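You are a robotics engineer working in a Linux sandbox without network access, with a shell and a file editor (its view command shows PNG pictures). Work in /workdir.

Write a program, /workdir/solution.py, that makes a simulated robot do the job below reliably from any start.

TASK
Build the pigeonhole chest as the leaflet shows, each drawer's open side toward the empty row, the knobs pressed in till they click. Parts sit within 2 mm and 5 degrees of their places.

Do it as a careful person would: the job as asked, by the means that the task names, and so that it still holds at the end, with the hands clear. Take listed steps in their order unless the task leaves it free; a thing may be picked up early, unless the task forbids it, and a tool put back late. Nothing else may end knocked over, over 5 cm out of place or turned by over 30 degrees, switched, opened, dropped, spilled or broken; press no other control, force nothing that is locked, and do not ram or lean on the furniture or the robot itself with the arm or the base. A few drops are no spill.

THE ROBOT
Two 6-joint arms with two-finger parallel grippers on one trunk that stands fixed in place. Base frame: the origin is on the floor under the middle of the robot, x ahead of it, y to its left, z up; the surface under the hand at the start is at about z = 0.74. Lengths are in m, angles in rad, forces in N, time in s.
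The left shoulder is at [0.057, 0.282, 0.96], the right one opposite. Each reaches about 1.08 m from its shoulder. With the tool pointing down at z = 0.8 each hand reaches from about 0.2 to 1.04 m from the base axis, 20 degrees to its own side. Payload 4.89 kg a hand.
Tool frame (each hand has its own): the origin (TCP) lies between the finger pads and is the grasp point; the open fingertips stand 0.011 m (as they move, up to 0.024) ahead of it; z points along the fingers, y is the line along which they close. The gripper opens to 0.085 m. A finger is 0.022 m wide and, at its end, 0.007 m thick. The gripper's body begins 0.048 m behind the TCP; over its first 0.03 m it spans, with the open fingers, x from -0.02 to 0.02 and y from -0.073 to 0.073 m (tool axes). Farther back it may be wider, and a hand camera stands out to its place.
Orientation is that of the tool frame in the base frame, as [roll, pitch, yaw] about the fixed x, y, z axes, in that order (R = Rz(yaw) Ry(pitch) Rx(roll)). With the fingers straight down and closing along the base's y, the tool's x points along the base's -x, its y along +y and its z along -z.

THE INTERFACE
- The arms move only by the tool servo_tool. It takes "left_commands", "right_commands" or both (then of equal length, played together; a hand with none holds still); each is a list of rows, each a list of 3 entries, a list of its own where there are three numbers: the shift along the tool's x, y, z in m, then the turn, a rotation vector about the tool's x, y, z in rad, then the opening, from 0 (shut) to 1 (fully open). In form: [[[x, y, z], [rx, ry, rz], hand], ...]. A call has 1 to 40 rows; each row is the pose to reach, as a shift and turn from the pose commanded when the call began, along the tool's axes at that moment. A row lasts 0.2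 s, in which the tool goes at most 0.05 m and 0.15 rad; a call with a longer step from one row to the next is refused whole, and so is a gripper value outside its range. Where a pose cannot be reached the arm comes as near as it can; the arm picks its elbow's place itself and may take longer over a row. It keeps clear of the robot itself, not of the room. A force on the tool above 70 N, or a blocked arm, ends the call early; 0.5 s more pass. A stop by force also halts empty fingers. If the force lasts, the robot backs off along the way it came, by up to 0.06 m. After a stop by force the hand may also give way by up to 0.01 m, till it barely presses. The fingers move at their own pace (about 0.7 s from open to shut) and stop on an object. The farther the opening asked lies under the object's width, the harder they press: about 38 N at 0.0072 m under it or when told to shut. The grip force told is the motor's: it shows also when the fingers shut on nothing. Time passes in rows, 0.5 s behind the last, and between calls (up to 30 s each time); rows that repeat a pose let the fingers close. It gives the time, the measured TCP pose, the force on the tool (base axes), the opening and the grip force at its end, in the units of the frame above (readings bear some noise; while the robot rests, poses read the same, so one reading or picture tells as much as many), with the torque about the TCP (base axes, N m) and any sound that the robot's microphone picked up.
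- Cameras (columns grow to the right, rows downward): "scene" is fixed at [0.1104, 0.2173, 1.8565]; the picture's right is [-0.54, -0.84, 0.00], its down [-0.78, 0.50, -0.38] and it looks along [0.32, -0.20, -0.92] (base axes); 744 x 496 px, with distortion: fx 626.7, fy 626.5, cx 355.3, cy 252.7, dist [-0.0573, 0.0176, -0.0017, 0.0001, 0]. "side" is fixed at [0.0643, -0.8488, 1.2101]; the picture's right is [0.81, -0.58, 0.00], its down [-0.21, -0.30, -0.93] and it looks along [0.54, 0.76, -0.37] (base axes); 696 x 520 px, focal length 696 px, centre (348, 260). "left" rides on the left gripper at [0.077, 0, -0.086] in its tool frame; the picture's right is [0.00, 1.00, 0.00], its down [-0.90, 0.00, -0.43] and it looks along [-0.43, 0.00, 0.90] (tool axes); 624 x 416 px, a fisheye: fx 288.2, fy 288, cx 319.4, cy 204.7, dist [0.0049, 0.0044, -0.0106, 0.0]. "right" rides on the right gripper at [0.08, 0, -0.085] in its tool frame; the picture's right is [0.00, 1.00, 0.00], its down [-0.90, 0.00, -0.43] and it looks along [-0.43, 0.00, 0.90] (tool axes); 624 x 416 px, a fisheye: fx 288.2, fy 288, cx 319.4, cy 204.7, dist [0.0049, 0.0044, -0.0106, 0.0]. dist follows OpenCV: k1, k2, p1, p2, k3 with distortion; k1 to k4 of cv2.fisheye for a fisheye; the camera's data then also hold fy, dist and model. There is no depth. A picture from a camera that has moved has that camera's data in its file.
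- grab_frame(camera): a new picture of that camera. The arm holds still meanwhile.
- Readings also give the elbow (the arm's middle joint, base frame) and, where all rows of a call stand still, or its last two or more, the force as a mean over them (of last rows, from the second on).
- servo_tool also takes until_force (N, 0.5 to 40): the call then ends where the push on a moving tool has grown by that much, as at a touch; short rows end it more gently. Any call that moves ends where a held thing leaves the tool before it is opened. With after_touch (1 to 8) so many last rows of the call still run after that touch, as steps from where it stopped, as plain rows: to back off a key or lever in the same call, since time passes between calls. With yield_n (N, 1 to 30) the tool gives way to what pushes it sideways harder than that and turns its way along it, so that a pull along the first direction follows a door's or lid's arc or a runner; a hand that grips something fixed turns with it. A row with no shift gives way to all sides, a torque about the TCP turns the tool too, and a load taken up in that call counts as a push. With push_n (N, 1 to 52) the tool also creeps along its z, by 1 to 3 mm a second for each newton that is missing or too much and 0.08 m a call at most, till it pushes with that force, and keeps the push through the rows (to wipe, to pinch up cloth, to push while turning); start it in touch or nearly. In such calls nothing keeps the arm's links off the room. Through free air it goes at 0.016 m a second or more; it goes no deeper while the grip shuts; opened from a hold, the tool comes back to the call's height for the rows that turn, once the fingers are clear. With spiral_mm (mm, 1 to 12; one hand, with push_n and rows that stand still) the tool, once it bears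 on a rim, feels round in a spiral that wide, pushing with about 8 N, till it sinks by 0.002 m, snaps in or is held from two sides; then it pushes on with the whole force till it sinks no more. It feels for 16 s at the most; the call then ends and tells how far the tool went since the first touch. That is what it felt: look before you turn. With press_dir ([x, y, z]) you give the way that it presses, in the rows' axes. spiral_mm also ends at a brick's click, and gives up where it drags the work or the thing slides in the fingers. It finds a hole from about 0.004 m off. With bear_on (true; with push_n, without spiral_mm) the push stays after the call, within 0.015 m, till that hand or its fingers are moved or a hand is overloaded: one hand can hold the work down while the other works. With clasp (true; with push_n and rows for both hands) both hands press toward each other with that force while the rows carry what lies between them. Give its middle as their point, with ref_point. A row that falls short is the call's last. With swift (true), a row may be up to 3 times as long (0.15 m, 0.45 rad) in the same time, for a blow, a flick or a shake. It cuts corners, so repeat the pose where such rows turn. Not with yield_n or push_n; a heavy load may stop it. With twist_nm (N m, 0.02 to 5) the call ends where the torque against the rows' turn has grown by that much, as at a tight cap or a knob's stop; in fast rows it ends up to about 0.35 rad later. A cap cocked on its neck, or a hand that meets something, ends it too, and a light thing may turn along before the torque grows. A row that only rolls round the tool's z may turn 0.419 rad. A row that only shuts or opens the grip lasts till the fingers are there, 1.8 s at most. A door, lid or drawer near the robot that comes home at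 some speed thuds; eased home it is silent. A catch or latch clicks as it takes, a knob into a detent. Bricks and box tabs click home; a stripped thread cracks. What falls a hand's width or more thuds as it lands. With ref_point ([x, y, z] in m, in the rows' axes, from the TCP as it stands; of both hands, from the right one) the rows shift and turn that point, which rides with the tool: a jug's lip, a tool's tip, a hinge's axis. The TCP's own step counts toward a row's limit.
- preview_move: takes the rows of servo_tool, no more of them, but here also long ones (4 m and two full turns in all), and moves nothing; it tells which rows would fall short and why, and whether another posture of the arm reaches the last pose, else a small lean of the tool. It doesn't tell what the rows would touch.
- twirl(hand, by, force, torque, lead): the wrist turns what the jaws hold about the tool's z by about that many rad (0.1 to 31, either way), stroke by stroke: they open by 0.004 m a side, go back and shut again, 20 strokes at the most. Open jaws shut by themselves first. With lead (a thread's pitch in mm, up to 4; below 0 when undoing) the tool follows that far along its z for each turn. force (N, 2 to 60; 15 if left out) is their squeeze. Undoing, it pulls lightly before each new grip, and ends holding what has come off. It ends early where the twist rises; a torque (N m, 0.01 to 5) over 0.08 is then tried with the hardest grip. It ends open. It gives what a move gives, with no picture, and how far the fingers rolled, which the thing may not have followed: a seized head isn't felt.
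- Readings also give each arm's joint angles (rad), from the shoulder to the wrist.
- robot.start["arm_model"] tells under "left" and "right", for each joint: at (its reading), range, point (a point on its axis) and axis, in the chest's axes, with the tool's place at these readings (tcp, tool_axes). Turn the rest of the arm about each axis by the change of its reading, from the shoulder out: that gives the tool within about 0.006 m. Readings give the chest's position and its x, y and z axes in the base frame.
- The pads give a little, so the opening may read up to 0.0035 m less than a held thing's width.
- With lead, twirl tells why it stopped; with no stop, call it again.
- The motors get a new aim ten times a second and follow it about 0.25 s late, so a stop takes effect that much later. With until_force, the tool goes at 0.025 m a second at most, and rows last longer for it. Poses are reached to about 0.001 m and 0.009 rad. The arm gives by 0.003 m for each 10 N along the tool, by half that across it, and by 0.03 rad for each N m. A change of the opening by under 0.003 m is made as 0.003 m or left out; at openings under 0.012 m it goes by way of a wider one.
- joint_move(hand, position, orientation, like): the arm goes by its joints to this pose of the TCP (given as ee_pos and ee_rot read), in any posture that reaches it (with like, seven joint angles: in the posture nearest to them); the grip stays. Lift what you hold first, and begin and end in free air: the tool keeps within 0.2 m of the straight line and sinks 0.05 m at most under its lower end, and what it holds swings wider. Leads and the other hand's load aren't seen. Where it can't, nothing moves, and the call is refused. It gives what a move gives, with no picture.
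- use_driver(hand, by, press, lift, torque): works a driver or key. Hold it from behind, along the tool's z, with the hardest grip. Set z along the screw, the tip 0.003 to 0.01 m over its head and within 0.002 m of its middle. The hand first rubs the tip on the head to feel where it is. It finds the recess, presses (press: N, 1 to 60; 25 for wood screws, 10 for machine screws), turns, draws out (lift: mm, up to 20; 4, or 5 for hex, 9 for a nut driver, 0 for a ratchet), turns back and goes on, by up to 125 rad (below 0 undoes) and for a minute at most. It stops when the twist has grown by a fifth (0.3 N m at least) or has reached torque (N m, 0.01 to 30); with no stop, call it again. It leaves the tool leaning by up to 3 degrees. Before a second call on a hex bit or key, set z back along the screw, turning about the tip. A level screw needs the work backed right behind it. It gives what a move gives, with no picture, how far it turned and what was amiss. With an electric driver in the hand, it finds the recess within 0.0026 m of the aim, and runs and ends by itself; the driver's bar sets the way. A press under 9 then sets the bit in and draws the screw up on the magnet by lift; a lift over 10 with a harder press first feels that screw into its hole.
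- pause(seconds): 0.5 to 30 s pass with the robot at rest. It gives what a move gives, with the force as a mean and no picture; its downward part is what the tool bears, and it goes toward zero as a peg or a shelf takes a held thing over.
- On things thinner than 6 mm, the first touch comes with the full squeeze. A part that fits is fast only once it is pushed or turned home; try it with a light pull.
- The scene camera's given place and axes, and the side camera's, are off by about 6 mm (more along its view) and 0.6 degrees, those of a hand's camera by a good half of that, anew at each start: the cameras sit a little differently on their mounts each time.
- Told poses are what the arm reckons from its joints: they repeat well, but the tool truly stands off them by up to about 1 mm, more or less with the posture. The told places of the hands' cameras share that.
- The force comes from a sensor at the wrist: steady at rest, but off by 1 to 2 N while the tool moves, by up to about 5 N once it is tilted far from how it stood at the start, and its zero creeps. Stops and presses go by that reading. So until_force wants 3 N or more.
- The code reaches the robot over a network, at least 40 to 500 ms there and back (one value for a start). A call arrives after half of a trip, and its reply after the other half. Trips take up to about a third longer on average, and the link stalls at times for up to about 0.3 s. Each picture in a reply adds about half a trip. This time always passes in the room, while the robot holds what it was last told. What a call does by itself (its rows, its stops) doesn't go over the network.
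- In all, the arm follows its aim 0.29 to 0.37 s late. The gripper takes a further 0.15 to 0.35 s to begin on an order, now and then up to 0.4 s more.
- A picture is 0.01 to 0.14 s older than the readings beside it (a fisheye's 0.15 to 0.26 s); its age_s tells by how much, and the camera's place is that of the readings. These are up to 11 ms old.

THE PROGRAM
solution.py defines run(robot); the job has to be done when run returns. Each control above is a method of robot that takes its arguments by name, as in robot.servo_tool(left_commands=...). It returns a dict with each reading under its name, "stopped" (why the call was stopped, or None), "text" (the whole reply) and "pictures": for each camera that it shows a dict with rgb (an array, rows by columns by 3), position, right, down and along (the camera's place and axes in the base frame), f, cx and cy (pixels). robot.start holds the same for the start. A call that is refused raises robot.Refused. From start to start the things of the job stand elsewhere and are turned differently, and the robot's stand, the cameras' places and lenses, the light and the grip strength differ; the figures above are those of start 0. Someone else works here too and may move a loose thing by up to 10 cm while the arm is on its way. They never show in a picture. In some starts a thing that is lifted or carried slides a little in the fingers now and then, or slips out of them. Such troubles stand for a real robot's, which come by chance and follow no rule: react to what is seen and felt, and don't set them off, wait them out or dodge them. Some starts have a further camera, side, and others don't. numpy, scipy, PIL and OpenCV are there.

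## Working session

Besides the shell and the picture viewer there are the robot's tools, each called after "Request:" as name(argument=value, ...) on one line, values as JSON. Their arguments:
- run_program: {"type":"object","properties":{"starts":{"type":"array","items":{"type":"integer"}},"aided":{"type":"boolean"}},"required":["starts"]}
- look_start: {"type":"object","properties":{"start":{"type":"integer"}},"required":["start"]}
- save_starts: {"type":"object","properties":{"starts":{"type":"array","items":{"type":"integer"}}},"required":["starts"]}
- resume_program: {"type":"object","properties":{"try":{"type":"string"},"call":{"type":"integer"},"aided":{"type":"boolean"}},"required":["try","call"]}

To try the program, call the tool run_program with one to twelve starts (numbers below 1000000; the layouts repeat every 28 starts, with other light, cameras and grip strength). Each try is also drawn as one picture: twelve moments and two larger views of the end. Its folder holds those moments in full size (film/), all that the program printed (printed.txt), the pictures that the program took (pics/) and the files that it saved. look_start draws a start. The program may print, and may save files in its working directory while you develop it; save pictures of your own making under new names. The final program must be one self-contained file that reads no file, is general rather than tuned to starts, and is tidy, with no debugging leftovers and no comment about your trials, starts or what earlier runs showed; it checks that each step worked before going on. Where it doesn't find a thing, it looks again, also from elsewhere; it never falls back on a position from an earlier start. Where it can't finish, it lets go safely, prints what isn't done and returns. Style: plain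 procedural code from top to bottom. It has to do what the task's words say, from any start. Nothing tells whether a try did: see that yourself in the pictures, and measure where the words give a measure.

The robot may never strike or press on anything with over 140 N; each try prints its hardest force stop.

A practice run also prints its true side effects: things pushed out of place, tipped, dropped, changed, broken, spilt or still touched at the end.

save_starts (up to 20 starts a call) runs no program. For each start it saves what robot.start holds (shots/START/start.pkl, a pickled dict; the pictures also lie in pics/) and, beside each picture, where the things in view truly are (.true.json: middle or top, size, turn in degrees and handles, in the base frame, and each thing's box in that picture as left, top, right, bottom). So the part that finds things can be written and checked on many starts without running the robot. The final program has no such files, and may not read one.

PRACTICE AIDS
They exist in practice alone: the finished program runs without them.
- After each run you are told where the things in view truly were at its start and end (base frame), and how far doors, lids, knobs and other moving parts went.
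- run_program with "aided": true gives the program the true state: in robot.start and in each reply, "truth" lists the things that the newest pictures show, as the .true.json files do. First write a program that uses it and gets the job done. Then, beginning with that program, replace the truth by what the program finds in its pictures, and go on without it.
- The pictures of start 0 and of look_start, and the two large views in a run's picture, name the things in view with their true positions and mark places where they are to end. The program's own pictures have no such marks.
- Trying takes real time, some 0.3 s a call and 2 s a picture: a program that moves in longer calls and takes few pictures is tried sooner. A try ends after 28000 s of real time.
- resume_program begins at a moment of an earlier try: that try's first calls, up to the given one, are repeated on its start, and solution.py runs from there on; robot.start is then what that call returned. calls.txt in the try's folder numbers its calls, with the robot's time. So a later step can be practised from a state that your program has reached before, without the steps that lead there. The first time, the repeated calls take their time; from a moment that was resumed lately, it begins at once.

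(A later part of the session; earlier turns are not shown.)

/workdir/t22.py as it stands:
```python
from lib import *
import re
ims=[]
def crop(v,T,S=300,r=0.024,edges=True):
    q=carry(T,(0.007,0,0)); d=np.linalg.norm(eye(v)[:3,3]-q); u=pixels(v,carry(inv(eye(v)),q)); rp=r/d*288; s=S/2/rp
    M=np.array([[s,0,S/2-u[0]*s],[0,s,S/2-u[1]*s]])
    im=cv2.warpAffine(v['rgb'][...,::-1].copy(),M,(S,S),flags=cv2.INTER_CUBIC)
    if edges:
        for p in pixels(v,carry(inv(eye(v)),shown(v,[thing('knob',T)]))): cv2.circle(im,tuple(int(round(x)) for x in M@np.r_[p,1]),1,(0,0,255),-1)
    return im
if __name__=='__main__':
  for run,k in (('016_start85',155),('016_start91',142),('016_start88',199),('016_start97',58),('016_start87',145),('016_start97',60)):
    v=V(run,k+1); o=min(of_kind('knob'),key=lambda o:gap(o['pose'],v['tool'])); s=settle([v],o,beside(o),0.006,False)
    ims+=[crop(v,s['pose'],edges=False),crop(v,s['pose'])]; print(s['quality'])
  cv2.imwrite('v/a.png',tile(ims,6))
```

```bash
cd /workdir && cat src/e_scene.py src/f_work.py
```

```text
# ---------------------------------------------------------------- what is known of the room

def chest():
    """The case, and the parts that are in it."""
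    return [thing("case", state["case"])] + [thing(kind, state["case"] @ T) for kind, T in state["built"]]


def around(but=None):
    """All that is known to be beside the chest."""
    return [one for one in state["fixed"] + state["loose"] if one is not but]


def forget(one):
    state["loose"] = [other for other in state["loose"] if other is not one]


@lru_cache(maxsize=200)
def gripper_points(millimetres):
    points = []
    for low, high in gripper_boxes(millimetres / 1000):
        axes = [np.linspace(a, b, int((b - a) / 0.006) + 2) for a, b in zip(low, high)]
        grid = np.stack(np.meshgrid(*axes), -1).reshape(-1, 3)
        points.append(grid[(np.isclose(grid, low) | np.isclose(grid, high)).sum(1) > 1])
    return np.vstack(points)


def room(T, width, things):
    """How far the gripper at a pose and an opening stays from the things, up to 0.05."""
    points, least = carry(T, gripper_points(round(1000 * width))), 0.05
    for one in things:
        shape, own = SHAPES[one["kind"]], carry(inv(one["pose"]), points)
        corners = shape["boxes"].reshape(-1, 3)
        near = own[depth_in(np.array([[corners.min(0), corners.max(0)]]), own) > -least]
        if len(near):
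            edges = carry(inv(T) @ one["pose"], shape["edges"][:, :3])
            least = min(least, -depth_in(shape["boxes"], near).max(), -depth_in(gripper_boxes(width), edges).max())
    return least


def lowest(T, width):
    return carry(T, gripper_points(round(1000 * width)))[:, 2].min()


# ---------------------------------------------------------------- getting about and looking

SAFE_HEIGHT = 0.925
PARK = {"left": tool((0.42, 0.57, 1.08), 0.3), "right": tool((0.42, -0.57, 1.08), -0.3)}
PARKED = {hand: arm_balls(hand, PARK[hand]) for hand in HANDS}


def other_hand(hand):
    return HANDS[hand == "left"]


def route(hand, goal):
    """Poses that lead to a goal over everything on the table and round the easel."""
    start = state["aim"][hand]
    if np.abs(twist(inv(start) @ goal)[3:]).max() < 0.1 and gap(start, goal) < 0.012:
        return [goal]
    ends = [within_reach(hand, raised(T, max(SAFE_HEIGHT - T[2, 3], 0))) for T in (start, goal)]
    for easel in [one for one in state["fixed"] if one["kind"] == "easel"]:
        if min(room(T, FULL_OPENING, [easel]) for T in line(hand, *ends)) < 0.03:
            front = easel["pose"][0, 3] - 0.05
            ends[1:1] = [pose((min(front - T[0, 3], 0), 0, 0)) @ T for T in ends]
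    return [ends[0]] + [within_reach(hand, T) for A, B in zip(ends, ends[1:]) for T in line(hand, A, B)] + [goal]


def fly(hand, goal):
    """Goes to a pose unless the other arm is in the way. Returns why it did not get there, or None."""
    way, other = route(hand, goal), arm_balls(other_hand(hand), state["aim"][other_hand(hand)])
    if min(apart(hand, T, other) for T in way) < min(0.015, apart(hand, state["aim"][hand], other) - 0.005):
        note("NO WAY", hand, twist(state["aim"][hand]), twist(goal))
        return "the other arm is in the way"
    return move(hand, *way, rest=2)


def park(hand):
    return fly(hand, PARK[hand]) if gap(state["aim"][hand], PARK[hand]) > 0.02 else None


def travel(hand, goal):
    """Parks the other hand and goes to a pose. Returns why it did not get there, or None."""
    if park(other_hand(hand)):
        park(hand)
        park(other_hand(hand))
    return fly(hand, goal)


def look(hand):
    picture = state["robot"].grab_frame(camera=hand)["pictures"][hand]
    return make_view(hand, picture, {h: (measured(h), float(reading(h, "grip_width"))) for h in HANDS})


def look_at(hand, place, height, yaw=None, lean=0.0):
    """A picture from so high over a place, which then shows above the fingers."""
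    place = np.array(place[:3], float)
    T = tool((0, 0, 0), heading(hand, place) if yaw is None else yaw, lean)
    ray = T[:3, :3] @ (-np.sin(0.19), 0, np.cos(0.19))
    T[:3, 3] = place + ray * height / ray[2] - T[:3, :3] @ state["mount"][hand][:3, 3]
    T = within_reach(hand, T)
    while room(T, state["grip"][hand], state["fixed"]) < 0.02 or lowest(T, state["grip"][hand]) < 0.85:
        T = within_reach(hand, raised(T, 0.01))
    travel(hand, T)
    return look(hand)


def nearer_hand(place):
    return "left" if place[1] > 0 else "right"


def levelled(T, like=None):
    """A pose flat on the table; of the two half turns, the one nearer to another pose."""
    yaw = yaw_of(T) if like is None else yaw_of(like) + wrap(2 * (yaw_of(T) - yaw_of(like))) / 2
    return flat(T[0, 3], T[1, 3], TABLE, yaw)


LOOSELY = (0.02, 0.02, 0.01, 0.03, 0.03, 0.05)


def spot_case(view, guess):
    """The case as one picture shows it, even through a camera that sits askew, and how sure that is."""
    T, _ = fit([view], [thing("case", guess)], [], (0.016, 0.016, 0.012, 0, 0, 0), LOOSELY)
    return fit([view], [thing("case", T)], [], np.zeros(6), LOOSELY)


def quarter_turns(poses):
    return [T @ flat(0, 0, 0, yaw) for T in poses for yaw in (0, np.pi / 2)]


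def calibrate(hand):
    """Finds the case, and from four pictures of it how the camera really sits on the hand."""
    for centre in ((0.62, 0.0), (0.52, 0.1), (0.72, -0.1), (0.62, 0.0)):
        view = look_at(hand, (*centre, TABLE), 0.5, 0.0, -0.2)
        spots = [spot_case(view, T) for T in quarter_turns(sightings(view, "case", TABLE, centre, 0.25, 4))]
        case, quality = max(spots + [(None, 0.0)], key=lambda spot: spot[1])
        if quality < 0.5:
            continue
        case = levelled(case)
        views = [look_at(hand, raised(case, 0.076)[:3, 3], height, heading(hand, case[:3, 3]) + yaw, lean)
                 for yaw, lean, height in ((0, 0.2, 0.28), (1.5, 0, 0.22), (0, -0.4, 0.23), (-1.5, 0, 0.22))]
        spots = [spot_case(view, case) for view in views]
        if min(quality for _, quality in spots) < 0.5:
            continue
        corners = np.array([(x, y, 0.076) for x in (-0.1, 0.1) for y in (-0.1, 0.1)])
        seen = [carry(inv(eye(view)) @ T, corners) for view, (T, _) in zip(views, spots)]
        spread = np.array([0.006] * 3 + [0.01] * 3 + [0.02, 0.02, 0.05])

        def posed(x, view):
            return inv(view["told"] @ pose(x[:3], x[3:6])) @ case @ flat(x[6], x[7], 0, x[8])

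        def misses(x):
            return np.r_[np.ravel([carry(posed(x, view), corners) for view in views] - np.array(seen)) / 5e-4, x / spread]

        x = least_squares(misses, np.zeros(9), x_scale=spread, loss="soft_l1").x
        if np.abs(misses(x)[:-9]).max() > 6:
            continue
        state["mount_error"][hand] = pose(x[:3], x[3:6])
        state["case"] = case @ flat(x[6], x[7], 0, x[8])
        x, _ = polish([(view, outline(view, chest(), [])) for view in views], posed, x, spread, (3, 2, 2))
        state["mount_error"][hand] = pose(x[:3], x[3:6])
        return views
    raise GiveUp("the case was not found")


CLOSELY = (0.005, 0.005, 0.001, 0.003, 0.003, 0.03)


def see_case(view, in_the_way=()):
    """The case's pose as this very picture has it, or None if it is no longer near where it was."""
    T, quality = fit([view], chest(), around() + list(in_the_way), (0.004, 0.004, 0, 0, 0, 0.03), CLOSELY)
    note("case", quality, twist(inv(state["case"]) @ T))
    return T if quality > 0.42 else None


def find_case(hand):
    """Looks at the case from above and finds it anew if it has been moved. Returns the picture and the case in it."""
    last = state["case"]
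    for yaw, height in ((0, 0.24), (1.2, 0.3), (-1.2, 0.36)):
        view = look_at(hand, raised(last, 0.076)[:3, 3], height, heading(hand, last[:3, 3]) + yaw)
        fits = [fit([view], chest(), around(), (0.004, 0.004, 0, 0, 0, 0.03), CLOSELY)]
        for T in quarter_turns(sightings(view, "case", TABLE, last[:3, 3], 0.15, 5)) if fits[0][1] < 0.65 else ():
            state["case"] = levelled(T, last)
            fits.append(fit([view], chest(), [], (0.006, 0.006, 0, 0, 0, 0.03), CLOSELY))
        T, quality = max(fits, key=lambda f: f[1])
        note("find case", quality, twist(inv(last) @ T))
        state["case"] = levelled(T) if quality > 0.5 else last
        if quality > 0.5:
            return view, T
    raise GiveUp("the case was lost from sight")


def find_boards(views):
    """The block, the rack beside it and the boards that stand in the rack, if the pictures show them."""
    best = (0.45, [])
    for block, side, view in product(search(views, "block", chest() + around(), count=2)[:1], (0, np.pi), views):
        rack = levelled(block["pose"]) @ flat(0, 0, 0, side) @ pose((0, 0.16, 0))
        boards = [thing(kind, rack @ T) for kind, T in zip(("shelf", "shelf", "upright", "upright"), RACK_SLOTS)]
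        T, quality = fit([view], boards, chest() + [block], (0.015, 0.015, 0, 0, 0, 0.03), RESTING)
        quality *= min(len(outline(view, boards, chest())) / len(outline(view, boards, [], whole=True)) / 0.7, 1)
        if quality > best[0] and gap(eye(view), rack) < 0.3:
            shift = T @ inv(boards[0]["pose"])
            best = (quality, [block, thing("rack", rack)] + [thing(one["kind"], shift @ one["pose"]) for one in boards])
    return best[1]


def find_table(views):
    """The edges of the table top, as half planes."""
    bare = False
    for view in views:
        red, seen, points = from_above(view, view["red"], TABLE, (0.6, 0.0), 0.75, 0.005)
        near = np.linalg.norm(points[..., :2] - eye(view)[:2, 3], axis=2) < 0.35
        bare = bare | (near & (seen > 0) & (np.abs(cv2.medianBlur(red, 3) - view["table_red"]) < 0.04))
    _, labels = cv2.connectedComponents(cv2.medianBlur(bare.astype(np.uint8), 7))
    sizes = np.bincount(labels.ravel())[1:]
    return ConvexHull(points[np.isin(labels, 1 + np.nonzero(sizes > 0.1 * sizes.max())[0])][:, :2]).equations


def inside_table(points):
    """How far points lie within the edges of the table."""
    return -(points[:, :2] @ state["table"][:, :2].T + state["table"][:, 2]).max(1)


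def overview(hand, yaw=0.0):
    """Four pictures that cover a hand's half of the table."""
    (x, y), side = state["case"][:2, 3], 1 if hand == "left" else -1
    return [look_at(hand, (x + dx, y / 2 + side * dy, TABLE), height, side * yaw, -0.2)
            for dx, dy, height in ((-0.13, 0.08, 0.36), (-0.1, 0.36, 0.38), (0.14, 0.38, 0.38), (0.14, 0.13, 0.32))]


NUMBER = {"shelf": 2, "upright": 2, "strip": 2, "drawer": 6, "knob": 6}
BOARDS, SCATTERED = ("shelf", "upright"), ("drawer", "strip", "knob")


def of_kind(kind):
    return [one for one in state["loose"] if name(one) == kind]


def take_stock(views, kinds=SCATTERED, fallen=True):
    """Brings the list of loose parts up to date with new pictures."""
    for kind in kinds:
        others = chest() + [one for one in around() if name(one) != kind]
        found = search(views, kind, others, count={"strip": 5, "knob": 25}.get(kind, 12))
        for shape in [shape for shape in TIPPED if fallen and shape.startswith(kind)]:
            found += search(views, shape, others, count=6)
        if kind in BOARDS:
            found = [judge(view, thing(kind, state["fixed"][-1]["pose"] @ T), others) for view in views for T in RACK_SLOTS]
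        for one in of_kind(kind):
            again = [judge(view, one, chest() + around(one)) for view in views if gap(eye(view), one["pose"]) < 0.24]
            found += [seen for seen in again if seen["showing"] > 0.7] or [one]
            forget(one)
        wanted = NUMBER[kind] - sum(built == kind for built, _ in state["built"])
        if wanted: note("stock", kind, wanted, *["%.2f%s(%.0f,%.0f)" % (f["merit"], f["kind"][13:], *1000 * f["pose"][:2, 3]) for f in distinct(found)[:wanted + 2]])
        state["loose"] += distinct(found)[:wanted]


def survey():
    """Looks the table over with both hands and notes all that is on it."""
    views = []
    for hand in HANDS[::-1]:
        views += calibrate(hand)[:1] + overview(hand)
    state["table"] = find_table(views)
    easels = search(views, "easel", chest(), state["case"][:3, 3] + (0.2, 0, 0), 0.2, 2)
    easels = [settle(views, one, chest()) for one in easels]
    state["fixed"] = sorted(easels, key=lambda one: -one["quality"])[:1]
    for yaw in (1.2, -1.2, 0.0):
        found = find_boards(views)
        if found:
            state["fixed"] += found[:2]
            state["loose"] += found[2:]
            return take_stock(views, fallen=False)
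        views = overview("left", yaw) + overview("right", yaw)
    raise GiveUp("the boards were not found")


def look_again(kind, place, turn_number):
    """New pictures, from other sides each time: of a place, and of the whole table if no such part is sure."""
    yaw = (0.0, 1.2, -1.2, 0.6, -0.6)[turn_number % 5]
    hand = nearer_hand(state["case"][:3, 3] if place is None else place)
    kinds = [kind] + [other for other in SCATTERED if other != kind]
    views = [find_case(hand)[0]]
    if place is not None:
        views += [look_at(hand, place, 0.28, heading(hand, place) + yaw + more) for more in (-0.7, 0.7)]
    take_stock(views, kinds)
    if turn_number % 3 == 2 or all(one.get("merit", 1) < 0.55 for one in of_kind(kind)):
        take_stock(overview("left", yaw) + overview("right", yaw), kinds)


def openness(view, drawer):
    """How much the side of a drawer that faces the camera looks hollow: dark between two bright wall edges."""
    y = 0.0245 * np.sign((inv(drawer["pose"]) @ eye(view))[1, 3])

    def brightness(xs, zs):
        points = carry(drawer["pose"], [(x / 1000, y, z / 1000) for x in xs for z in zs])
        return colours(view, points).mean(1)[in_sight(view, points, chest() + around(drawer))]

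    walls, middle = brightness((-25, 25), range(34, 55, 2)), brightness(range(-20, 21, 4), range(44, 57, 2))
    if len(walls) < 8 or len(middle) < 30:
        return None
    return np.median(walls) - np.median(middle) + brightness(range(-25, 26, 2), range(34, 57, 2)).std()


def face_drawer(drawer):
    """Looks at a drawer's sides and turns its pose so that the open one is toward its -y."""
    hand, scores = nearer_hand(drawer["pose"][:3, 3]), {}
    place = raised(drawer["pose"], 0.05)[:3, 3]
    ahead = heading(hand, place)
    for side in sorted((1, -1), key=lambda s: abs(wrap(yaw_of(drawer["pose"]) + s * np.pi / 2 - ahead))):
        facing = wrap(yaw_of(drawer["pose"]) + side * np.pi / 2 - ahead)
        outward = abs(facing) < 2.0
        view = look_at(hand, place, 0.16, ahead + facing + np.pi * (not outward), 0.5 if outward else -0.9)
        seen = settle([view], drawer, chest() + around(drawer), 0.006)
        if seen["quality"] < 0.5 or abs(wrap(yaw_of(seen["pose"]) - yaw_of(drawer["pose"]))) > 0.5:
            raise Mishap("the drawer is not as it was seen before")
        drawer["pose"] = seen["pose"]
        score = openness(view, drawer)
        note("openness", side, outward, seen["quality"], score)
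        scores[side] = 0.45 if score is None else score
        if abs(scores[side] - 0.45) > 0.2:
            break
    if sum(side * (score - 0.45) for side, score in scores.items()) < 0:
        drawer["pose"] = drawer["pose"] @ flat(0, 0, 0, np.pi)
    drawer["faced"] = True


# ---------------------------------------------------------------- planning

WIDTH = {"shelf": 0.006, "upright": 0.006, "strip": 0.018, "drawer": 0.055, "knob": 0.02}
LIFT = {"shelf": 0.085, "upright": 0.085, "strip": 0.03, "drawer": 0.085, "knob": 0.03}


def grip_at(tips, yaw, lean, width, play=0.012, cost=0.0):
    """A way to hold a part: the tool's pose in the part's level frame, and the openings shut and before."""
    return {"tool": tool(tips, yaw, lean) @ pose((0, 0, -fingertip(width))), "width": width,
            "opening": width + play, "cost": cost}


def fitting_grips(kind):
    """The grips with which a part can be put into the chest."""
    if kind == "knob":
        return [grip_at((0.0075, 0, -0.0003), np.pi, -0.87, 0.02)]
    if kind == "strip":
        return [grip_at((x, 0, 0.0018), yaw, 0, 0.018, cost=abs(x) * 12)
                for x in np.arange(-4, 5) * 0.023 for yaw in (0, np.pi)]
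    height, yaws, play = (0.038, (-np.pi / 2, np.pi / 2), 0.012) if kind == "drawer" else (0.034, (0, np.pi), 0.016)
    return [grip_at((0, 0, height), yaw, lean, WIDTH[kind], play, abs(lean) * 3)
            for lean in (0, 0.15, -0.15, 0.3, -0.3) for yaw in yaws]


def moving_grips(one):
    """The grips with which a drawer or a knob can be taken out of a tight spot."""
    if one["kind"] == "drawer":
        return [grip_at((0, 0, 0.04 if k % 2 else 0.054), k * np.pi / 2, lean, 0.055 if k % 2 else 0.049, 0.008, abs(lean))
                for k in range(4) for lean in (0, 0.25, -0.25)]
    if one["kind"] in TIPPED:
        length, width, height = SHAPES[one["kind"]]["boxes"][0, 1]
        return tipping_grips(one["kind"]) + [
            grip_at((0, 0, height - 0.025), k * np.pi / 2, 0, 2 * (length if k % 2 else width), 0.008, 2) for k in range(4)]
    walls = [yaw_of(T) - yaw_of(one["pose"]) for T in (state["case"], state["fixed"][-1]["pose"])]
    yaws = np.r_[np.arange(12) * np.pi / 6, np.add.outer(walls, np.arange(4) * np.pi / 2).ravel()]
    grips = []
    for yaw, lean, aside in product(yaws, (0, 0.3, -0.3), np.arange(-3, 4) * 0.0025):
        ends = np.outer((-1, 1), KNOB_PROFILE[:, 1]) * abs(np.cos(yaw)) - KNOB_PROFILE[:, 0] * np.sin(yaw)
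        middle = (aside + 0.002 * np.cos(yaw), (ends.max() + ends.min()) / 2, 0)
        cost = 0.4 * abs(np.sin(2 * yaw)) + 0.3 * abs(np.sin(yaw)) + abs(lean) + 40 * abs(aside)
        grips.append(grip_at(carry(flat(0, 0, 0.011 * abs(lean) - 0.007, yaw), middle), yaw, lean, np.ptp(ends), 0.009, cost))
    return grips


def tipping_grips(kind):
    """The slanting grips with which a fallen drawer is given a quarter turn toward upright."""
    length, width, height = SHAPES[kind]["boxes"][0, 1]
    after = flat(0, 0, 0, np.pi / 2 * (kind == "drawer on its back")) @ pose((height / 2, 0, length), (0, -np.pi / 2, 0))
    grips = [grip_at((length - 0.021, 0, height - 0.021), yaw, -lean * np.cos(yaw), 2 * width, 0.01, abs(lean - 0.8))
             for yaw in (0, np.pi) for lean in (0.8, 0.6, 1.0)]
    return [dict(grip, put=after @ grip["tool"], becomes=TIPPED[kind]) for grip in grips]


def beside(one):
    """What a gripper has to keep clear of when it takes a part."""
    return chest() + around(one)


def ease(hand, T, grip, lift, things):
    """How well a hand can work at a pose: up to about 2, less where it has failed, far below 0 if it cannot."""
    failures = sum(h == hand and np.abs(twist(inv(F) @ T) / (0.01, 0.01, 0.01, 0.2, 0.2, 0.2)).max() < 1
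                   for h, F in state["failed"])
    if failures > 1 or not (reachable(hand, T) and reachable(hand, raised(T, lift))):
        return -9.0
    free = min(room(T, grip[width], things) for width in ("width", "opening"))
    if free < 0.002 or apart(hand, raised(T, lift), PARKED[other_hand(hand)]) < 0.05:
        return -9.0
    spare = slack(hand, raised(T, lift))
    return min(free / 0.01, 1) + min(spare / 0.05, 1) + 0.3 * min(spare, 0.3) - 0.05 * wrist_turn(hand, T) ** 2 - failures / 2


def ways_to_take(one, grips, things):
    """The hands and grips that can take a part from among some things, each with its ease, the best first."""
    frame = level_frame(one["pose"])
    ways = [(ease(hand, frame @ grip["tool"], grip, LIFT[name(one)], things) - grip["cost"], hand, grip)
            for hand in HANDS for grip in grips]
    return sorted([way for way in ways if way[0] > -5], key=lambda way: -way[0])


def choose(one, things):
    """The best hand, grip and slot for bringing a part into the chest, with their ease, or None."""
    kind, plans = one["kind"], []
    if kind in TIPPED:
        return None
    slots = next(slots for needed, slots in state["to do"] if needed == kind)
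    if kind == "drawer" and not one.get("faced"):
        slots = half_turns(slots[0])
    for here, hand, grip in ways_to_take(one, fitting_grips(kind), things):
        for slot in slots:
            T = raised(state["case"] @ slot @ grip["tool"], 0.005)
            there = ease(hand, T, grip, LIFT[kind], state["fixed"] + (chest() if kind == "knob" else []))
            if kind == "knob":
                there += np.cos(yaw_of(T) + (0.9 if hand == "left" else -0.9)) - 1
            plans += [(here + there, hand, grip, slot)] * int(there > -5)
    return max(plans, key=lambda plan: plan[0], default=None)


def distance_to(things, points):
    """How far each point on the table lies from the footprints of the things."""
    least = np.full(len(points), 1.0)
    for one in things:
        corners = carry(inv(level_frame(one["pose"])) @ one["pose"], SHAPES[one["kind"]]["boxes"].reshape(-1, 3))
        footprint = np.array([[np.r_[corners.min(0)[:2], -1], np.r_[corners.max(0)[:2], 1]]])
        least = np.minimum(least, -depth_in(footprint, carry(inv(level_frame(one["pose"])), points)))
    return least


def free_spots(one):
    """Places on the table with room round them, the roomy and near ones first."""
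    points = np.array([(x, y, TABLE) for x in np.arange(0.3, 0.9, 0.03) for y in np.arange(-0.6, 0.61, 0.03)])
    free = np.minimum(distance_to(beside(one), points), inside_table(points) + 0.03)
    merit = np.minimum(free, 0.11) - 0.05 * np.linalg.norm(points - one["pose"][:3, 3], axis=1)
    return [points[k] for k in np.argsort(-merit) if free[k] > 0.065]


# ---------------------------------------------------------------- taking and moving parts

def steer(hand, view, goal, **options):
    """Moves to a pose, allowing for how far the picture says the hand stands off its aim."""
    return move(hand, state["aim"][hand] @ inv(view["tool"]) @ goal, **options)


def check_hold(hand):
    if reading(hand, "grip_width") < state["load"]["width"] - min(0.008, state["load"]["width"] / 2):
        state["load"] = None
        raise Mishap("the part slipped out of the fingers")


def fail(hand, T, reason):
    """Notes that a hand could not work at a pose, and gives up the step."""
    state["failed"].append((hand, T))
    raise Mishap(reason)


def hover(hand, one, grip):
    """Brings the fingers to 0.02 m over a grip, by a close look at the part."""
    state["grip"][hand] = grip["opening"]
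    T = level_frame(one["pose"]) @ grip["tool"]
    if travel(hand, raised(T, 0.05)):
        fail(hand, T, "the arm did not get there")
    view = look(hand)
    seen = judge(view, one, beside(one), 0.006)
    note("hover", one["kind"], seen["quality"], seen["merit"], seen["showing"], twist(inv(one["pose"]) @ seen["pose"]))
    if (seen["merit"] if one["kind"] == "knob" else seen["quality"]) < 0.35:
        forget(one)
        fail(hand, T, "the part is not where it was")
    turned = abs(wrap(yaw_of(seen["pose"]) - yaw_of(one["pose"])))
    one.update(seen, faced=one.get("faced", False) and turned < 0.5)
    T = level_frame(one["pose"]) @ grip["tool"]
    if turned > 0.5 or room(T, grip["opening"], beside(one)) < 0.0015:
        raise Rethink()
    if steer(hand, view, raised(T, 0.02), step=0.005, until_force=5):
        fail(hand, T, "something is in the way")


def grasp(hand, one, grip):
    """Takes a part and lifts it a little."""
    hover(hand, one, grip)
    T = raised(state["aim"][hand], -0.02)
    if move(hand, T, step=0.003, until_force=4, rest=2):
        fail(hand, T, "something is in the way")
    width = set_grip(hand, 0.0)
    note("closed", width, float(reading(hand, "gripper_force")), reading(hand, "wrist_force"))
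    if not min(grip["width"], WIDTH[name(one)]) - 0.003 < width < grip["width"] + 0.003:
        let_go(hand, width + 0.008)
        fail(hand, T, "the fingers did not close on the part")
    forget(one)
    held = inv(level_frame(one["pose"]) @ grip["tool"]) @ one["pose"]
    state["load"] = {"hand": hand, "part": one, "grip": grip, "width": width, "taken": held, "held": held}
    move(hand, raised(state["aim"][hand], 0.03), step=0.008)
    check_hold(hand)


def let_go(hand, opening):
    set_grip(hand, opening)
    state["load"] = None
    move(hand, raised(state["aim"][hand], 0.04), step=0.01)


def carry_to(T, height):
    """Takes the held part to so high over a pose of the tool."""
    hand = state["load"]["hand"]
    stopped = travel(hand, raised(T, height))
    check_hold(hand)
    if stopped:
        fail(hand, T, "the arm did not get there")


def set_down(T):
    """Puts the held part on the table, which it should meet when the tool is at T."""
    hand, grip = state["load"]["hand"], state["load"]["grip"]
    carry_to(T, 0.035)
    move(hand, raised(T, -0.012), step=0.002, until_force=3)
    let_go(hand, grip["opening"] + 0.004)


def prospect(one, kind, T):
    """How well the work could go on with a part if it lay at T, as that kind: up to about 4."""
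    moved, things = dict(thing(kind, T), faced=one.get("faced")), beside(one)
    if kind in TIPPED:
        return 2 * max([ease(hand, T @ grip["tool"], grip, 0.03, things) for hand in HANDS for grip in tipping_grips(kind)])
    plan = choose(moved, things)
    return plan[0] if plan else -9.0


def relocate(one):
    """Moves a drawer or a knob to a free spot, turned so that it can be fitted from there."""
    for _, hand, grip in ways_to_take(one, moving_grips(one), beside(one))[:6]:
        put, kind = grip.get("put", grip["tool"]), grip.get("becomes", one["kind"])
        for spot in free_spots(one)[:120:3]:
            poses = [flat(*spot[:2], one["pose"][2, 3], yaw) for yaw in np.arange(12) * np.pi / 6]
            options = [(prospect(one, kind, T), T) for T in poses if ease(hand, T @ put, grip, 0.03, beside(one)) > 1]
            merit, T = max(options, key=lambda option: option[0], default=(0, None))
            if merit > 2.8:
                note("relocate", one["kind"], hand, twist(one["pose"]), twist(grip["tool"]), twist(T))
                grasp(hand, one, grip)
                set_down(T @ put)
                take_stock([look_at(hand, spot, 0.2)], [name(one)])
                return True
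    return False


def drag(strip):
    """Slides a strip under the fingertips to where it can be gripped."""
    rim, near = SHAPES["strip"]["mark"][::5, :3], beside(strip)
    presses = [grip_at((x, 0, 0.01), yaw, 0, 0.05, 0, abs(x) * 10)
               for x in (0, 0.05, -0.05) for yaw in (np.pi / 2, -np.pi / 2)]
    ways = ways_to_take(strip, presses, near)
    for distance, (_, hand, press) in product((0.025, 0.04, 0.06, 0.085, 0.11, 0.14), ways[:4]):
        options = []
        for a, yaw in product(np.arange(16) * np.pi / 8, (0, 2 * distance, -2 * distance)):
            way = [strip["pose"] @ flat(t * distance * np.cos(a), t * distance * np.sin(a), 0, t * yaw)
                   for t in np.linspace(0.01 / distance, 1, 6)]
            points = np.vstack([carry(T, rim) for T in way])
            if distance_to(near, points).min() > 0.003 and inside_table(points).min() > -0.01:
                merit = prospect(strip, "strip", way[-1])
                if merit > 3.6 - 10 * distance and min(ease(hand, T @ press["tool"], press, 0.03, near) for T in way) > -5:
                    options.append((merit - abs(yaw), way[-1]))
        if options:
            goal = max(options, key=lambda option: option[0])[1]
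            note("drag", hand, twist(press["tool"]), twist(inv(strip["pose"]) @ goal))
            hover(hand, strip, press)
            move(hand, raised(state["aim"][hand], -0.025), step=0.002, until_force=4)
            move(hand, goal @ inv(strip["pose"]) @ state["aim"][hand], step=0.004, push_n=6)
            move(hand, raised(state["aim"][hand], 0.04), step=0.01)
            forget(strip)
            take_stock([look_at(hand, goal[:3, 3], 0.22)], ["strip"])
            return True
    return False


def make_room(kind):
    """Moves a part of a kind to where it can be taken for fitting, or else a neighbour out of its way."""
    parts = sorted(of_kind(kind), key=lambda one: -one.get("merit", 1))
    if kind not in BOARDS and any((drag if kind == "strip" else relocate)(one) for one in parts):
        return True
    neighbours = [(distance_to(parts, one["pose"][None, :3, 3])[0], one) for one in of_kind("drawer") + of_kind("knob")]
    return any(relocate(one) for away, one in sorted(neighbours, key=lambda n: n[0]) if 0 < away < 0.1)
```

```bash
cd /workdir && cat src/g_fit.py dbg.py mk.sh lg.sh ed.py
```

```text
# ---------------------------------------------------------------- watching a held part

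def watch(hand, place, kind):
    """Posts the free hand beside the working one, where its camera sees a place from the side."""
    watcher = other_hand(hand)
    side = 1 if watcher == "left" else -1
    working = np.vstack([arm_balls(hand, raised(state["aim"][hand], dz)) for dz in (0, -0.04)])
    state["grip"][watcher] = 0.0
    for back, swing in product((0, 0.04, 0.09, 0.15), (0, 0.3, -0.3)):
        bearing, away, height = (1.25 + swing, 0.2 + back, 0.12) if kind == "knob" else (0.9 + swing, 0.26 + back, 0.19)
        ahead = np.array([np.cos(bearing), -side * np.sin(bearing), 0])
        T = pose(vector=(np.arctan2(away, height) - 0.5) * np.cross(ahead, UP)) @ tool((0, 0, 0), -side * (bearing + 1.05))
        T[:3, 3] = place - away * ahead + height * UP - T[:3, :3] @ state["mount"][watcher][:3, 3]
        if min(apart(watcher, S, working) for S in route(watcher, T)) > 0.022 and room(T, 0, state["fixed"]) > 0.02:
            if back or swing: note("WATCH", back, swing)
            return fly(watcher, T)
    note("WATCH none")


def in_hand(views, kind, held):
    """A held part's pose in the tool frame as the pictures show it, and how sure that is."""
    T = views[0]["tool"]
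    pivot = pose(held[:3, 3] if kind == "knob" else (0, 0, fingertip(WIDTH[kind]) - 0.008))

    def slid(x):
        return pivot @ pose(x[:3], x[3:6]) @ inv(pivot) @ held

    def posed(x, view):
        return inv(eye(view)) @ T @ np.diag([1, 1 + x[6], 1, 1]) @ slid(x)

    def sights(x):
        pairs = [(view, outline(view, [thing(kind, T @ slid(x))], chest())) for view in views]
        return [(view, edges) for view, edges in pairs if len(edges) > 12]

    spread = np.array([0.01, 0.001, 0.01, 0.003, 0.1, 0.01, 1e-4 / WIDTH[kind]])
    searches = [(0, 0, 0.002, 0.03), (0, 0, 0.012, 0.16), (0.022, 0, 0.012, 0.16), (0, 0, 0.025, 0.4)]
    searches += [(sunk, swung, 0.012, 0.16) for sunk in (0, 0.02) for swung in (-0.3, 0.3)]
    if kind == "knob":
        spread[3:6] = (0.03, 0.2, 0.03)
        searches = [(0, 0, 0.002, 0.09)] + [(0, swung, 0.008, 0.25) for swung in (0, 0.45, -0.45, 0.9, -0.9, 1.35, -1.35)]
    best = (held, 0.0)
    for sunk, swung, shift, swing in searches:
        x = np.array([0, 0, sunk, 0, swung, 0, 0])
        if best[1] < 0.52 and sights(x):
            x = sweep(sights(x), posed, x, np.array([shift, 0, shift, 0, swing, 0, 0]))
            x, quality = polish(sights(x), posed, x, spread) if sights(x) else (x, 0.0)
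            if quality > best[1] + 0.04:
                note("  in hand", quality, x, [len(e) for _, e in sights(x)])
                best = (slid(x), quality)
    return best


def sight(hand, kind):
    """Pictures by both hands: the working hand's view, the case in it (or None) and how surely the held part shows."""
    check_hold(hand)
    views, load = [look(hand), look(other_hand(hand))], state["load"]
    case, from_side = (see_case(view, [thing(kind, views[0]["tool"] @ load["held"])]) for view in views)
    if case is None and from_side is None:
        return views[0], None, 0.0
    if case is None or from_side is None:
        case = from_side = from_side if case is None else case
    views[1]["told"] = case @ inv(from_side) @ views[1]["told"]
    state["case"] = levelled(case)
    load["held"], quality = in_hand(views, kind, load["held"])
    return views[0], case, quality


# ---------------------------------------------------------------- fitting parts into the chest

ENTRY = {"shelf": 0.07, "upright": 0.07, "strip": 0.009, "drawer": 0.07, "knob": 0.007}
LET_GO = {"shelf": 0.0, "upright": 0.0, "strip": 0.0, "drawer": 0.034, "knob": 0.001}
HALF_LENGTH = {"shelf": 0.092, "upright": 0.083, "strip": 0.075, "drawer": 0.03, "knob": 0.0}


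def offset(hand, goal, part, kind):
    """How a part stands off a goal, in level axes that turn with the hand: shift of its leading end, and turn."""
    axes = turn((0, 0, yaw_of(state["aim"][hand])))
    lead = (0.022 if kind == "knob" else 0, 0, 0)
    return np.r_[(carry(part, lead) - carry(goal, lead)) @ axes, twist(part @ inv(goal))[3:] @ axes]


def bring(hand, kind, slot):
    """Takes the held part over its slot, high enough even if it has slid in the fingers."""
    above = state["case"] @ raised(slot, ENTRY[kind])
    carry_to(above @ inv(state["load"]["held"]), 0.02 if kind in ("strip", "knob") else 0.035)
    watch(hand, above[:3, 3], kind)


def line_up(hand, kind, slot):
    """Brings the held part just over its slot. Returns its height over the slot."""
    above, load = raised(slot, ENTRY[kind] + 0.003), state["load"]
    for attempt in range(7):
        view, case, quality = sight(hand, kind)
        if case is None:
            find_case(other_hand(hand))
            bring(hand, kind, slot)
            continue
        if kind == "knob" and (quality < 0.3 or not -0.6 < twist(load["held"] @ inv(load["taken"]))[4] < 0.3):
            raise Mishap("the knob has turned in the fingers")
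        off = offset(hand, case @ above, view["tool"] @ load["held"], kind)
        note("off", off)
        worst = max(abs(off[0]), abs(off[1]) + abs(off[5]) * HALF_LENGTH[kind], abs(off[2]) / 3)
        straight = np.abs(off[3:5]).max() < (0.05 if kind == "knob" else 0.012)
        if worst < 0.0005 + 0.0002 * attempt and straight and quality > 0.3:
            return ENTRY[kind] + 0.003 + off[2]
        steer(hand, view, raised(case @ above, 0.01 * (quality < 0.3)) @ inv(load["held"]), step=0.01, rest=2)
    raise Mishap("the part could not be lined up")


def jiggle(hand, kind, drop, size):
    """Lowers a held part slowly while its ends feel about for their way in."""
    T, poses = state["aim"][hand], []
    middle = flat(*(T @ state["load"]["held"])[:3, 3], yaw_of(T))
    for k in range(1, 39):
        a, b, c = size * min(k / 3, (38 - k) / 5, 1) * np.sin(2 * np.pi * k / np.array([8, 11, 13]))
        if kind in ("drawer", "knob"):
            x, y, yaw = a, b, c / 0.1 * (kind == "drawer")
        else:
            x, y, yaw = 0.7 * c, (a + b) / 2, (a - b) / 2 / HALF_LENGTH[kind]
        poses.append(middle @ flat(x, y, -drop * k / 38, yaw) @ inv(middle) @ T)
    return play(hand, poses + [poses[-1]] * 2)


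def lower(hand, by, force, step):
    """Goes down till it meets resistance. Returns how far it got."""
    start = state["aim"][hand]
    move(hand, raised(start, -by), step=step, until_force=force, rest=2)
    return start[2, 3] - measured(hand)[2, 3]


def put_in(hand, kind, slot):
    """Feeds the held part into its slot and lets go of it there."""
    bring(hand, kind, slot)
    for attempt in range(6):
        height = line_up(hand, kind, slot)
        move(hand, raised(state["aim"][hand], ENTRY[kind] + 0.0005 - height))
        jiggle(hand, kind, 0.0025 if kind == "knob" else 0.0035, 0.0012 + 0.0003 * attempt)
        lower(hand, 0.005, 4, 0.001)
        view, case, quality = sight(hand, kind)
        off = offset(hand, (state["case"] if case is None else case) @ slot, view["tool"] @ state["load"]["held"], kind)
        note("OFF", kind, off, quality)
        height = off[2]
        if kind == "knob":
            entered = height < 0.004 and np.linalg.norm(off[:2]) < 0.003 and np.abs(off[3:5]).max() < 0.25
        else:
            entered = height < ENTRY[kind] - 0.005 and np.abs(off[3:5]).max() < 0.04
        for push in range(5 if entered and quality > 0.3 else 0):
            height -= lower(hand, height - LET_GO[kind] + 0.004 * (kind in BOARDS + ("strip",)), 5, 0.002)
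            note("down", kind, 1000 * height, reading(hand, "wrist_force"))
            if height < LET_GO[kind] + 0.004:
                return let_go(hand, WIDTH[kind] + 0.008)
            jiggle(hand, kind, 0.001, 0.0012 + 0.0004 * push)
            height -= 0.001
        move(hand, raised(state["aim"][hand], ENTRY[kind] + 0.012 - height), step=0.004, rest=2)
    raise Mishap("the part would not go in")


TOP = {"shelf": 0.07, "upright": 0.07, "strip": 0.01, "drawer": 0.07, "knob": 0.007}


def press_home(hand, kind, slot):
    """Presses on a part with shut fingers, and feels that it sits at its height. A knob has to click too."""
    top = raised(state["case"] @ slot, TOP[kind])
    yaws = [heading(hand, top[:3, 3])] if kind == "knob" else yaw_of(top) + np.array([-1, 1]) * np.pi / 2
    T = min((tool(top[:3, 3], yaw) for yaw in yaws), key=lambda T: abs(wrist_turn(hand, T)))
    T = leaned_to_reach(hand, T @ pose((0, 0, -fingertip(0))))
    state["grip"][hand] = 0.0
    park(other_hand(hand))
    move(hand, raised(T, 0.045), rest=2)
    for force in (25, 35, 48) if kind == "knob" else (0, 12, 20):
        lower(hand, state["aim"][hand][2, 3] - T[2, 3] + 0.008, 5, 0.002)
        if force:
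            play(hand, [state["aim"][hand]] * 8, push_n=force)
            note("pushed", reading(hand, "wrist_force"), 1000 * (measured(hand)[2, 3] - T[2, 3]))
            move(hand, raised(T, 0.008), step=0.004)
            lower(hand, 0.016, 5, 0.002)
        height = measured(hand)[2, 3] - T[2, 3]
        note("PRESSED", kind, force, 1000 * height, state["heard"])
        move(hand, raised(T, 0.012), step=0.006)
        if height < -0.005:
            raise Mishap("the part is not in its place")
        if height < 0.0013 and (kind != "knob" or "snap" in state["heard"] or "click" in state["heard"]):
            return
    raise GiveUp("a " + kind + " does not sit right")


def free_hands():
    """Sets down on the table what a hand still holds: where it lay before, or else on a free spot."""
    if not state["load"]:
        return
    hand, one, grip = (state["load"][key] for key in ("hand", "part", "grip"))
    rests = [one["pose"]] * (one["kind"] not in BOARDS)
    rests += [pose(spot - (*one["pose"][:2, 3], TABLE)) @ one["pose"] for spot in free_spots(one)[:90:3]]
    for held, rest in product(("held", "taken"), rests):
        T = rest @ inv(state["load"][held])
        if ease(hand, T, grip, 0.035, beside(one)) > -5 and lowest(T, grip["opening"]) > TABLE - 0.005:
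            try:
                return set_down(T)
            except Mishap:
                if not state["load"]:
                    return
    lower(hand, state["aim"][hand][2, 3] - TABLE, 4, 0.004)
    let_go(hand, grip["opening"])


def fit_part(kind):
    """Brings a part of a kind into its slot, looking again after whatever goes wrong."""
    mishaps = 0
    for _ in range(24):
        place = None
        try:
            if not of_kind(kind):
                raise Mishap("no such part is in sight")
            plans = [(choose(one, beside(one)), one) for one in of_kind(kind)]
            plans = [(plan, one) for plan, one in plans if plan]
            if not plans:
                place = of_kind(kind)[mishaps % len(of_kind(kind))]["pose"][:3, 3]
                if not make_room(kind):
                    raise Mishap("there is no room for the fingers")
                continue
            (score, hand, grip, slot), one = max(
                plans, key=lambda p: p[0][0] + 2 * min(p[1].get("merit", 1), 0.7) + 9 * p[1].get("faced", 0))
            place = one["pose"][:3, 3]
            if kind == "drawer" and not one.get("faced"):
                face_drawer(one)
                continue
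            note("PLAN", kind, hand, score, twist(one["pose"]), twist(grip["tool"]))
            state["heard"] = ""
            grasp(hand, one, grip)
            put_in(hand, kind, slot)
            press_home(hand, kind, slot)
            state["built"].append((kind, slot))
            return
        except Rethink:
            note("RETHINK")
            continue
        except Mishap as mishap:
            note("MISHAP", mishap)
            free_hands()
            look_again(kind, place, mishaps)
            mishaps += 1
    raise GiveUp("a " + kind + " could not be fitted")


def steps():
    """The leaflet's steps: each part with its slot in the case's frame. The row at -y stays empty."""
    cells = [(x, y) for y in (0.056, 0) for x in (-0.062, 0, 0.062)]
    order = [("shelf", half_turns(flat(0, y, 0.006))) for y in (0.028, -0.028)]
    order += [("upright", half_turns(flat(x, 0, 0.006, np.pi / 2))) for x in (0.031, -0.031)]
    order += [("strip", half_turns(flat(0, y, 0.076))) for y in (0.09, -0.09)]
    order += [("drawer", [flat(x, y, 0.006)]) for x, y in cells]
    order += [("knob", [flat(x, y, 0.091, k * np.pi / 8) @ pose(vector=(0, np.pi / 2, 0)) for k in range(16)])
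              for x, y in sorted(cells, key=lambda cell: -carry(state["case"], (*cell, 0))[0])]
    return order


def build():
    survey()
    if np.sin(yaw_of(state["case"])) > 0:
        state["case"] = state["case"] @ flat(0, 0, 0, np.pi)
    state["to do"] = steps()
    while state["to do"]:
        if len(state["to do"]) == NUMBER["knob"]:
            take_stock(overview("right") + overview("left"), ["knob"])
        fit_part(state["to do"][0][0])
        state["to do"].pop(0)


def run(robot):
    state.update(robot=robot, read=robot.start, built=[], fixed=[], loose=[], failed=[], load=None, heard="")
    state["aim"] = {hand: measured(hand) for hand in HANDS}
    state["grip"] = {hand: FULL_OPENING for hand in HANDS}
    state["mount"] = {hand: inv(measured(hand)) @ camera_pose(robot.start["pictures"][hand]) for hand in HANDS}
    state["mount_error"] = {hand: np.eye(4) for hand in HANDS}
    try:
        build()
        note("DONE")
    except (GiveUp, robot.Refused) as reason:
        note("GIVEUP", reason)
        left = {kind: number - sum(built == kind for built, _ in state["built"]) for kind, number in NUMBER.items()}
        print("Not finished: %s. Still to fit: %s." % (reason, ", ".join("%d x %s" % (n, k) for k, n in left.items() if n)))
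        free_hands()
    travel("left", PARK["left"])


import pickle as _pk, traceback as _tb
_log = open("log.txt", "w")
_views = []
def note(*a):
    def f(x):
        if isinstance(x, np.ndarray):
            k = 1e3 if np.abs(x).max() < 0.3 and len(x) != 3 else 1
            return "[" + " ".join(("%.1f" if k > 1 else "%.2f") % (v * k) for v in x) + "]"
        return "%.4g" % x if isinstance(x, float) else ('STOP ' + str(x)[8:20] + str(x).partition('):')[2][:40] if str(x).startswith('stopped') else str(x)[:400])
    print("%4.0f v%d" % (state["read"]["time_s"], len(_views) - 1), *map(f, a), file=_log, flush=True)
_look = look
def look(hand):
    view = _look(hand)
    keep = {k: v for k, v in view.items() if k not in ("light", "logs", "red")}
    keep["rgb"] = cv2.imencode(".png", view["rgb"])[1]
    keep["state"] = _pk.dumps({k: v for k, v in state.items() if k not in ("robot", "read")})
    _views.append(keep)
    return view
_take = take_readings
def take_readings(reply):
    if reply["stopped"] and "as much as was asked" not in reply["stopped"]:
        note("HALT", " " + reply["stopped"][:200])
    if "short" in reply["text"]:
        note("SHORT", [l[:200] for l in reply["text"].split("\n") if "short" in l])
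    if "sound" in reply["text"] or "heard" in reply["text"]:
        note("SOUND", [l for l in reply["text"].split("\n") if "sound" in l or "heard" in l])
    return _take(reply)
_run = run
def run(robot):
    try:
        _run(robot)
    except Exception:
        note("CRASH"); _tb.print_exc(file=_log); _log.flush(); print("CRASH")
    finally:
        _pk.dump(_views, open("views.pkl", "wb"))
cd /workdir; cat src/*.py dbg.py $1 > solution.py; python -m py_compile solution.py
for d in runs/$1_start*; do echo "== $d"; grep -E "MISHAP|HALT|SHORT|thud|GIVEUP|DONE|CRASH|RETHINK|NO WAY|WATCH|drag|blocked" $d/log.txt | sed 's/; the commanded pose is now the measured one//' | cut -c1-${2:-90} | awk '{k=$3 $4 $5 $6 $7; if(k==p){n++} else {if(n)print "     (+" n ")"; n=0; print}; p=k} END{if(n)print "     (+" n ")"}'; done
import re
def sub(f,a,b):
    f='src/'+f+'.py'; s=open(f).read(); assert s.count(a)==1,(f,a,s.count(a)); open(f,'w').write(s.replace(a,b))
def cut(f,name,new):
    f='src/'+f+'.py'; s=open(f).read()
    i=s.index('def %s('%name); j=re.search(r'\n\n\n',s[i:]); j=i+j.start() if j else len(s.rstrip())
    open(f,'w').write(s[:i]+new.strip('\n')+s[j:] if new else s[:i]+s[j+3:])
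```

```bash
cd /workdir && cat t30.py lib.py t25.py t27.py; grep -h "hover knob" runs/02[01]_start*/log.txt runs/018_start*/log.txt | awk '{print $5,$6,$7}' | sort -n | head -50
```

```text
from lib import *
ims=[]
for run,k in (('021_start127',151),('021_start127',164),('021_start127',170),('021_start127',174),('021_start127',218),('021_start127',222),('021_start130',161),('021_start132',160)):
    v=V(run,k); one=min(of_kind('knob'),key=lambda o:gap(o['pose'],v['tool'])); s=judge(v,one,beside(one),0.006)
    T=s['pose']; src=eye(v)[:3,3]
    ray=T[:3,3]-src; axes=np.linalg.svd(ray[None])[2][1:]; grid=np.array(list(product(np.arange(-0.03,0.03,0.002),repeat=2)))
    outside=np.min([np.linalg.norm(grid-u*axes@T[:3,0],axis=1)-r for u,r in ((0.001,0.0095),(0.012,0.0058),(0.0185,0.004))],axis=0)
    P=T[:3,3]+grid@axes; inner,outer=P[outside<-0.0015],P[np.abs(outside-0.0045)<0.0015]
    w,t=(colours(v,p)@(REDNESS+0.06) for p in (inner,outer))
    print(run,k,'%.2f'%s['merit'],'red in %.3f out %.3f'%(redness(v,inner,[]),redness(v,outer,[])),'step %.3f'%(np.median(w)-np.median(t)),'table_red %.3f'%v['table_red'],'bright %.2f'%(np.median(colours(v,inner).mean(1))-np.median(colours(v,outer).mean(1))))
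    ims.append(cv2.resize(draw(v,[(shown(v,[s],beside(one))[::3],(0,255,0))],3,35),(380,380)))
cv2.imwrite('v/a.png',tile(ims,4))
import pickle,glob,time,sys
src=''.join(open(f).read() for f in sorted(glob.glob('/workdir/src/*.py')))
exec(compile(src,'all','exec'),globals())
from dev import tile
def note(*a): pass
STARTS=[28,29,30,31,32,35,37,41,46,47,49,50]
def survey(s):
    sh,st,pp=pickle.load(open(f'/workdir/runs/008_start{s}/shots.pkl','rb'))
    state['read']=st
    state['mount']={h:inv(measured(h))@camera_pose(pp[h]) for h in HANDS}
    state['mount_error']={h:np.eye(4) for h in HANDS}
    try: state['mount_error']=pickle.load(open(f'/workdir/cal/{s}.pkl','rb'))
    except Exception: pass
    return [dict(make_view(x[1],x[2],{x[1]:(camera_pose(x[2])@inv(state['mount'][x[1]]),0.085)}),name=x[0]) for x in sh],st['truth']
def true(truth,name):
    return [flat(*t['centre'][:2],t['foot_top_z'][0],np.radians(t['yaw'])) for t in truth if name in t['name']]
def draw(view,items,s=2,crop=None):
    im=cv2.resize(view['rgb'][...,::-1],None,fx=s,fy=s,interpolation=cv2.INTER_CUBIC); U=[]
    for P,col in items:
        uv=pixels(view,carry(inv(eye(view)),P)); U.append(uv)
        for u in uv: cv2.circle(im,(int(round(((u[0]+.5)*s-.5)*16)),int(round(((u[1]+.5)*s-.5)*16))),14,col,-1,cv2.LINE_AA,4)
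    if crop:
        U=np.vstack(U); a=np.clip(U.min(0)-crop,0,None).astype(int)*s; b=(U.max(0)+crop).astype(int)*s; im=im[a[1]:b[1],a[0]:b[0]]
    return im
def shown(view,parts,others=[]): return carry(parts[0]['pose'],outline(view,parts,others)[:,:3])
def fmt(a,k=1e3,f='%6.1f'): return ' '.join(f%(v*k) for v in a)
def ray(view,uv):
    x=(np.array(uv,float)-(view['cx'],view['cy']))/(view['f'],view['fy']); td=np.linalg.norm(x); t=td
    for _ in range(9): t=td/np.polyval(np.r_[view['dist'][::-1],1.0],t*t)
    return eye(view)[:3,3],eye(view)[:3,:3]@np.r_[x/td*np.sin(t),np.cos(t)]
def hit(view,uv,k,val):
    p,d=ray(view,uv); return p+d*(val-p[k])/d[k]
_cache={}
def V(run,k):
    """view k of a run folder prefix; also restores the state of that moment"""
    if run not in _cache:
        f=sorted(glob.glob(f'/workdir/runs/{run}*/views.pkl'))[-1]; _cache.clear(); _cache[run]=pickle.load(open(f,'rb'))
    v=dict(_cache[run][k]); state.update(pickle.loads(v['state'])); v['rgb']=cv2.imdecode(v['rgb'],1)
    return make_view(v['hand'],v,v.get('grippers') or {v['hand']:(v['tool'],v['opening'])})
from lib import *
from t22 import crop
R=pickle.load(open('ds/all.pk','rb')); last=None
for r in R:
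    if (r['run'],r['k'])!=last:
        last=(r['run'],r['k']); v=V(*last)
        if r['k']<18: V(r['run'],18)
        others=chest()+[o for o in around() if o['kind']!='knob']
    r['m']=likeness(v,r,others)*min(0.6+0.6*r['quality'],1)
T=[r for r in R if r['d']<0.012]
for r in R: r['near']=r['d']<0.022
b=np.arange(0,1.01,.1)
for sel in (lambda r:r['d']<0.012,lambda r:0.012<=r['d']<0.022,lambda r:r['d']>=0.022): print(np.histogram([r['m'] for r in R if sel(r)],b)[0])
print([(r['run'][4:],r['k'],round(r['m'],2),fmt(r['pose'][:2,3],f='%.0f')) for r in sorted(R,key=lambda r:-r['m']) if r['d']>0.022][:12])
v=[V('015_start57',k) for k in (92,93,94,97,98,99)]
for w in v:
    oth=chest()+[o for o in around() if o['kind']!='drawer']
    print([(k[-5:],'%.2f'%f['merit'],fmt(twist(f['pose'])[[0,1,5]],f='%.0f')) for k in ('drawer','drawer on its front')+LYING for f in search([w],k,oth)])
from lib import *
run=sys.argv[1]; c=np.array(list(map(float,sys.argv[2].split(',')))); r=float(sys.argv[3]); ims=[]
for k in map(int,sys.argv[4:]):
    v=V(run,k); p=carry(inv(eye(v)),c[None]); uv=pixels(v,p)[0]; s=int(r/np.linalg.norm(p)*v['f'])
    im=cv2.getRectSubPix(v['rgb'][...,::-1].copy(),(2*s,2*s),tuple(map(float,uv))); im=cv2.resize(im,(380,380),interpolation=cv2.INTER_CUBIC)
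    cv2.putText(im,str(k),(5,20),0,0.7,(0,255,255),2); ims.append(im)
cv2.imwrite('v/a.png',tile(ims,4))
0.08599 0 1
0.1019 0.3339 1
0.1873 0.3974 1
0.2019 0.4867 0.9402
0.2262 0.4793 1
0.2707 0.74 1
0.2814 0.7574 1
0.2843 0.7355 1
0.2845 0.7477 1
0.2856 0.7713 1
0.2977 0.767 1
0.3002 0.7685 1
0.3027 0.579 1
0.3048 0.7478 1
0.3119 0.6381 1
0.3125 0.5313 0.5778
0.3142 0.7421 1
0.3158 0.707 1
0.3214 0.7929 1
0.3224 0.7371 1
0.3248 0.783 1
0.3285 0.7971 1
0.3348 0.7889 1
0.3444 0.726 1
0.3444 0.7946 1
0.348 0.7493 1
0.3497 0.2215 0.5333
0.3561 0.8015 1
0.3569 0.7315 1
0.36 0.7687 1
0.3611 0.7611 1
0.3625 0.7809 1
0.3631 0.739 1
0.364 0.7591 1
0.3662 0.808 1
0.3696 0.7622 1
0.3717 0.7877 1
0.3736 0.7757 1
0.3759 0.802 1
0.3776 0.8015 1
0.3779 0.8268 1
0.378 0.8044 1
0.3806 0.816 1
0.3821 0.8169 1
0.3832 0.8299 1
0.3857 0.781 1
0.3865 0.5854 1
0.3916 0.7624 1
0.3922 0.8228 1
0.3937 0.4255 1
```

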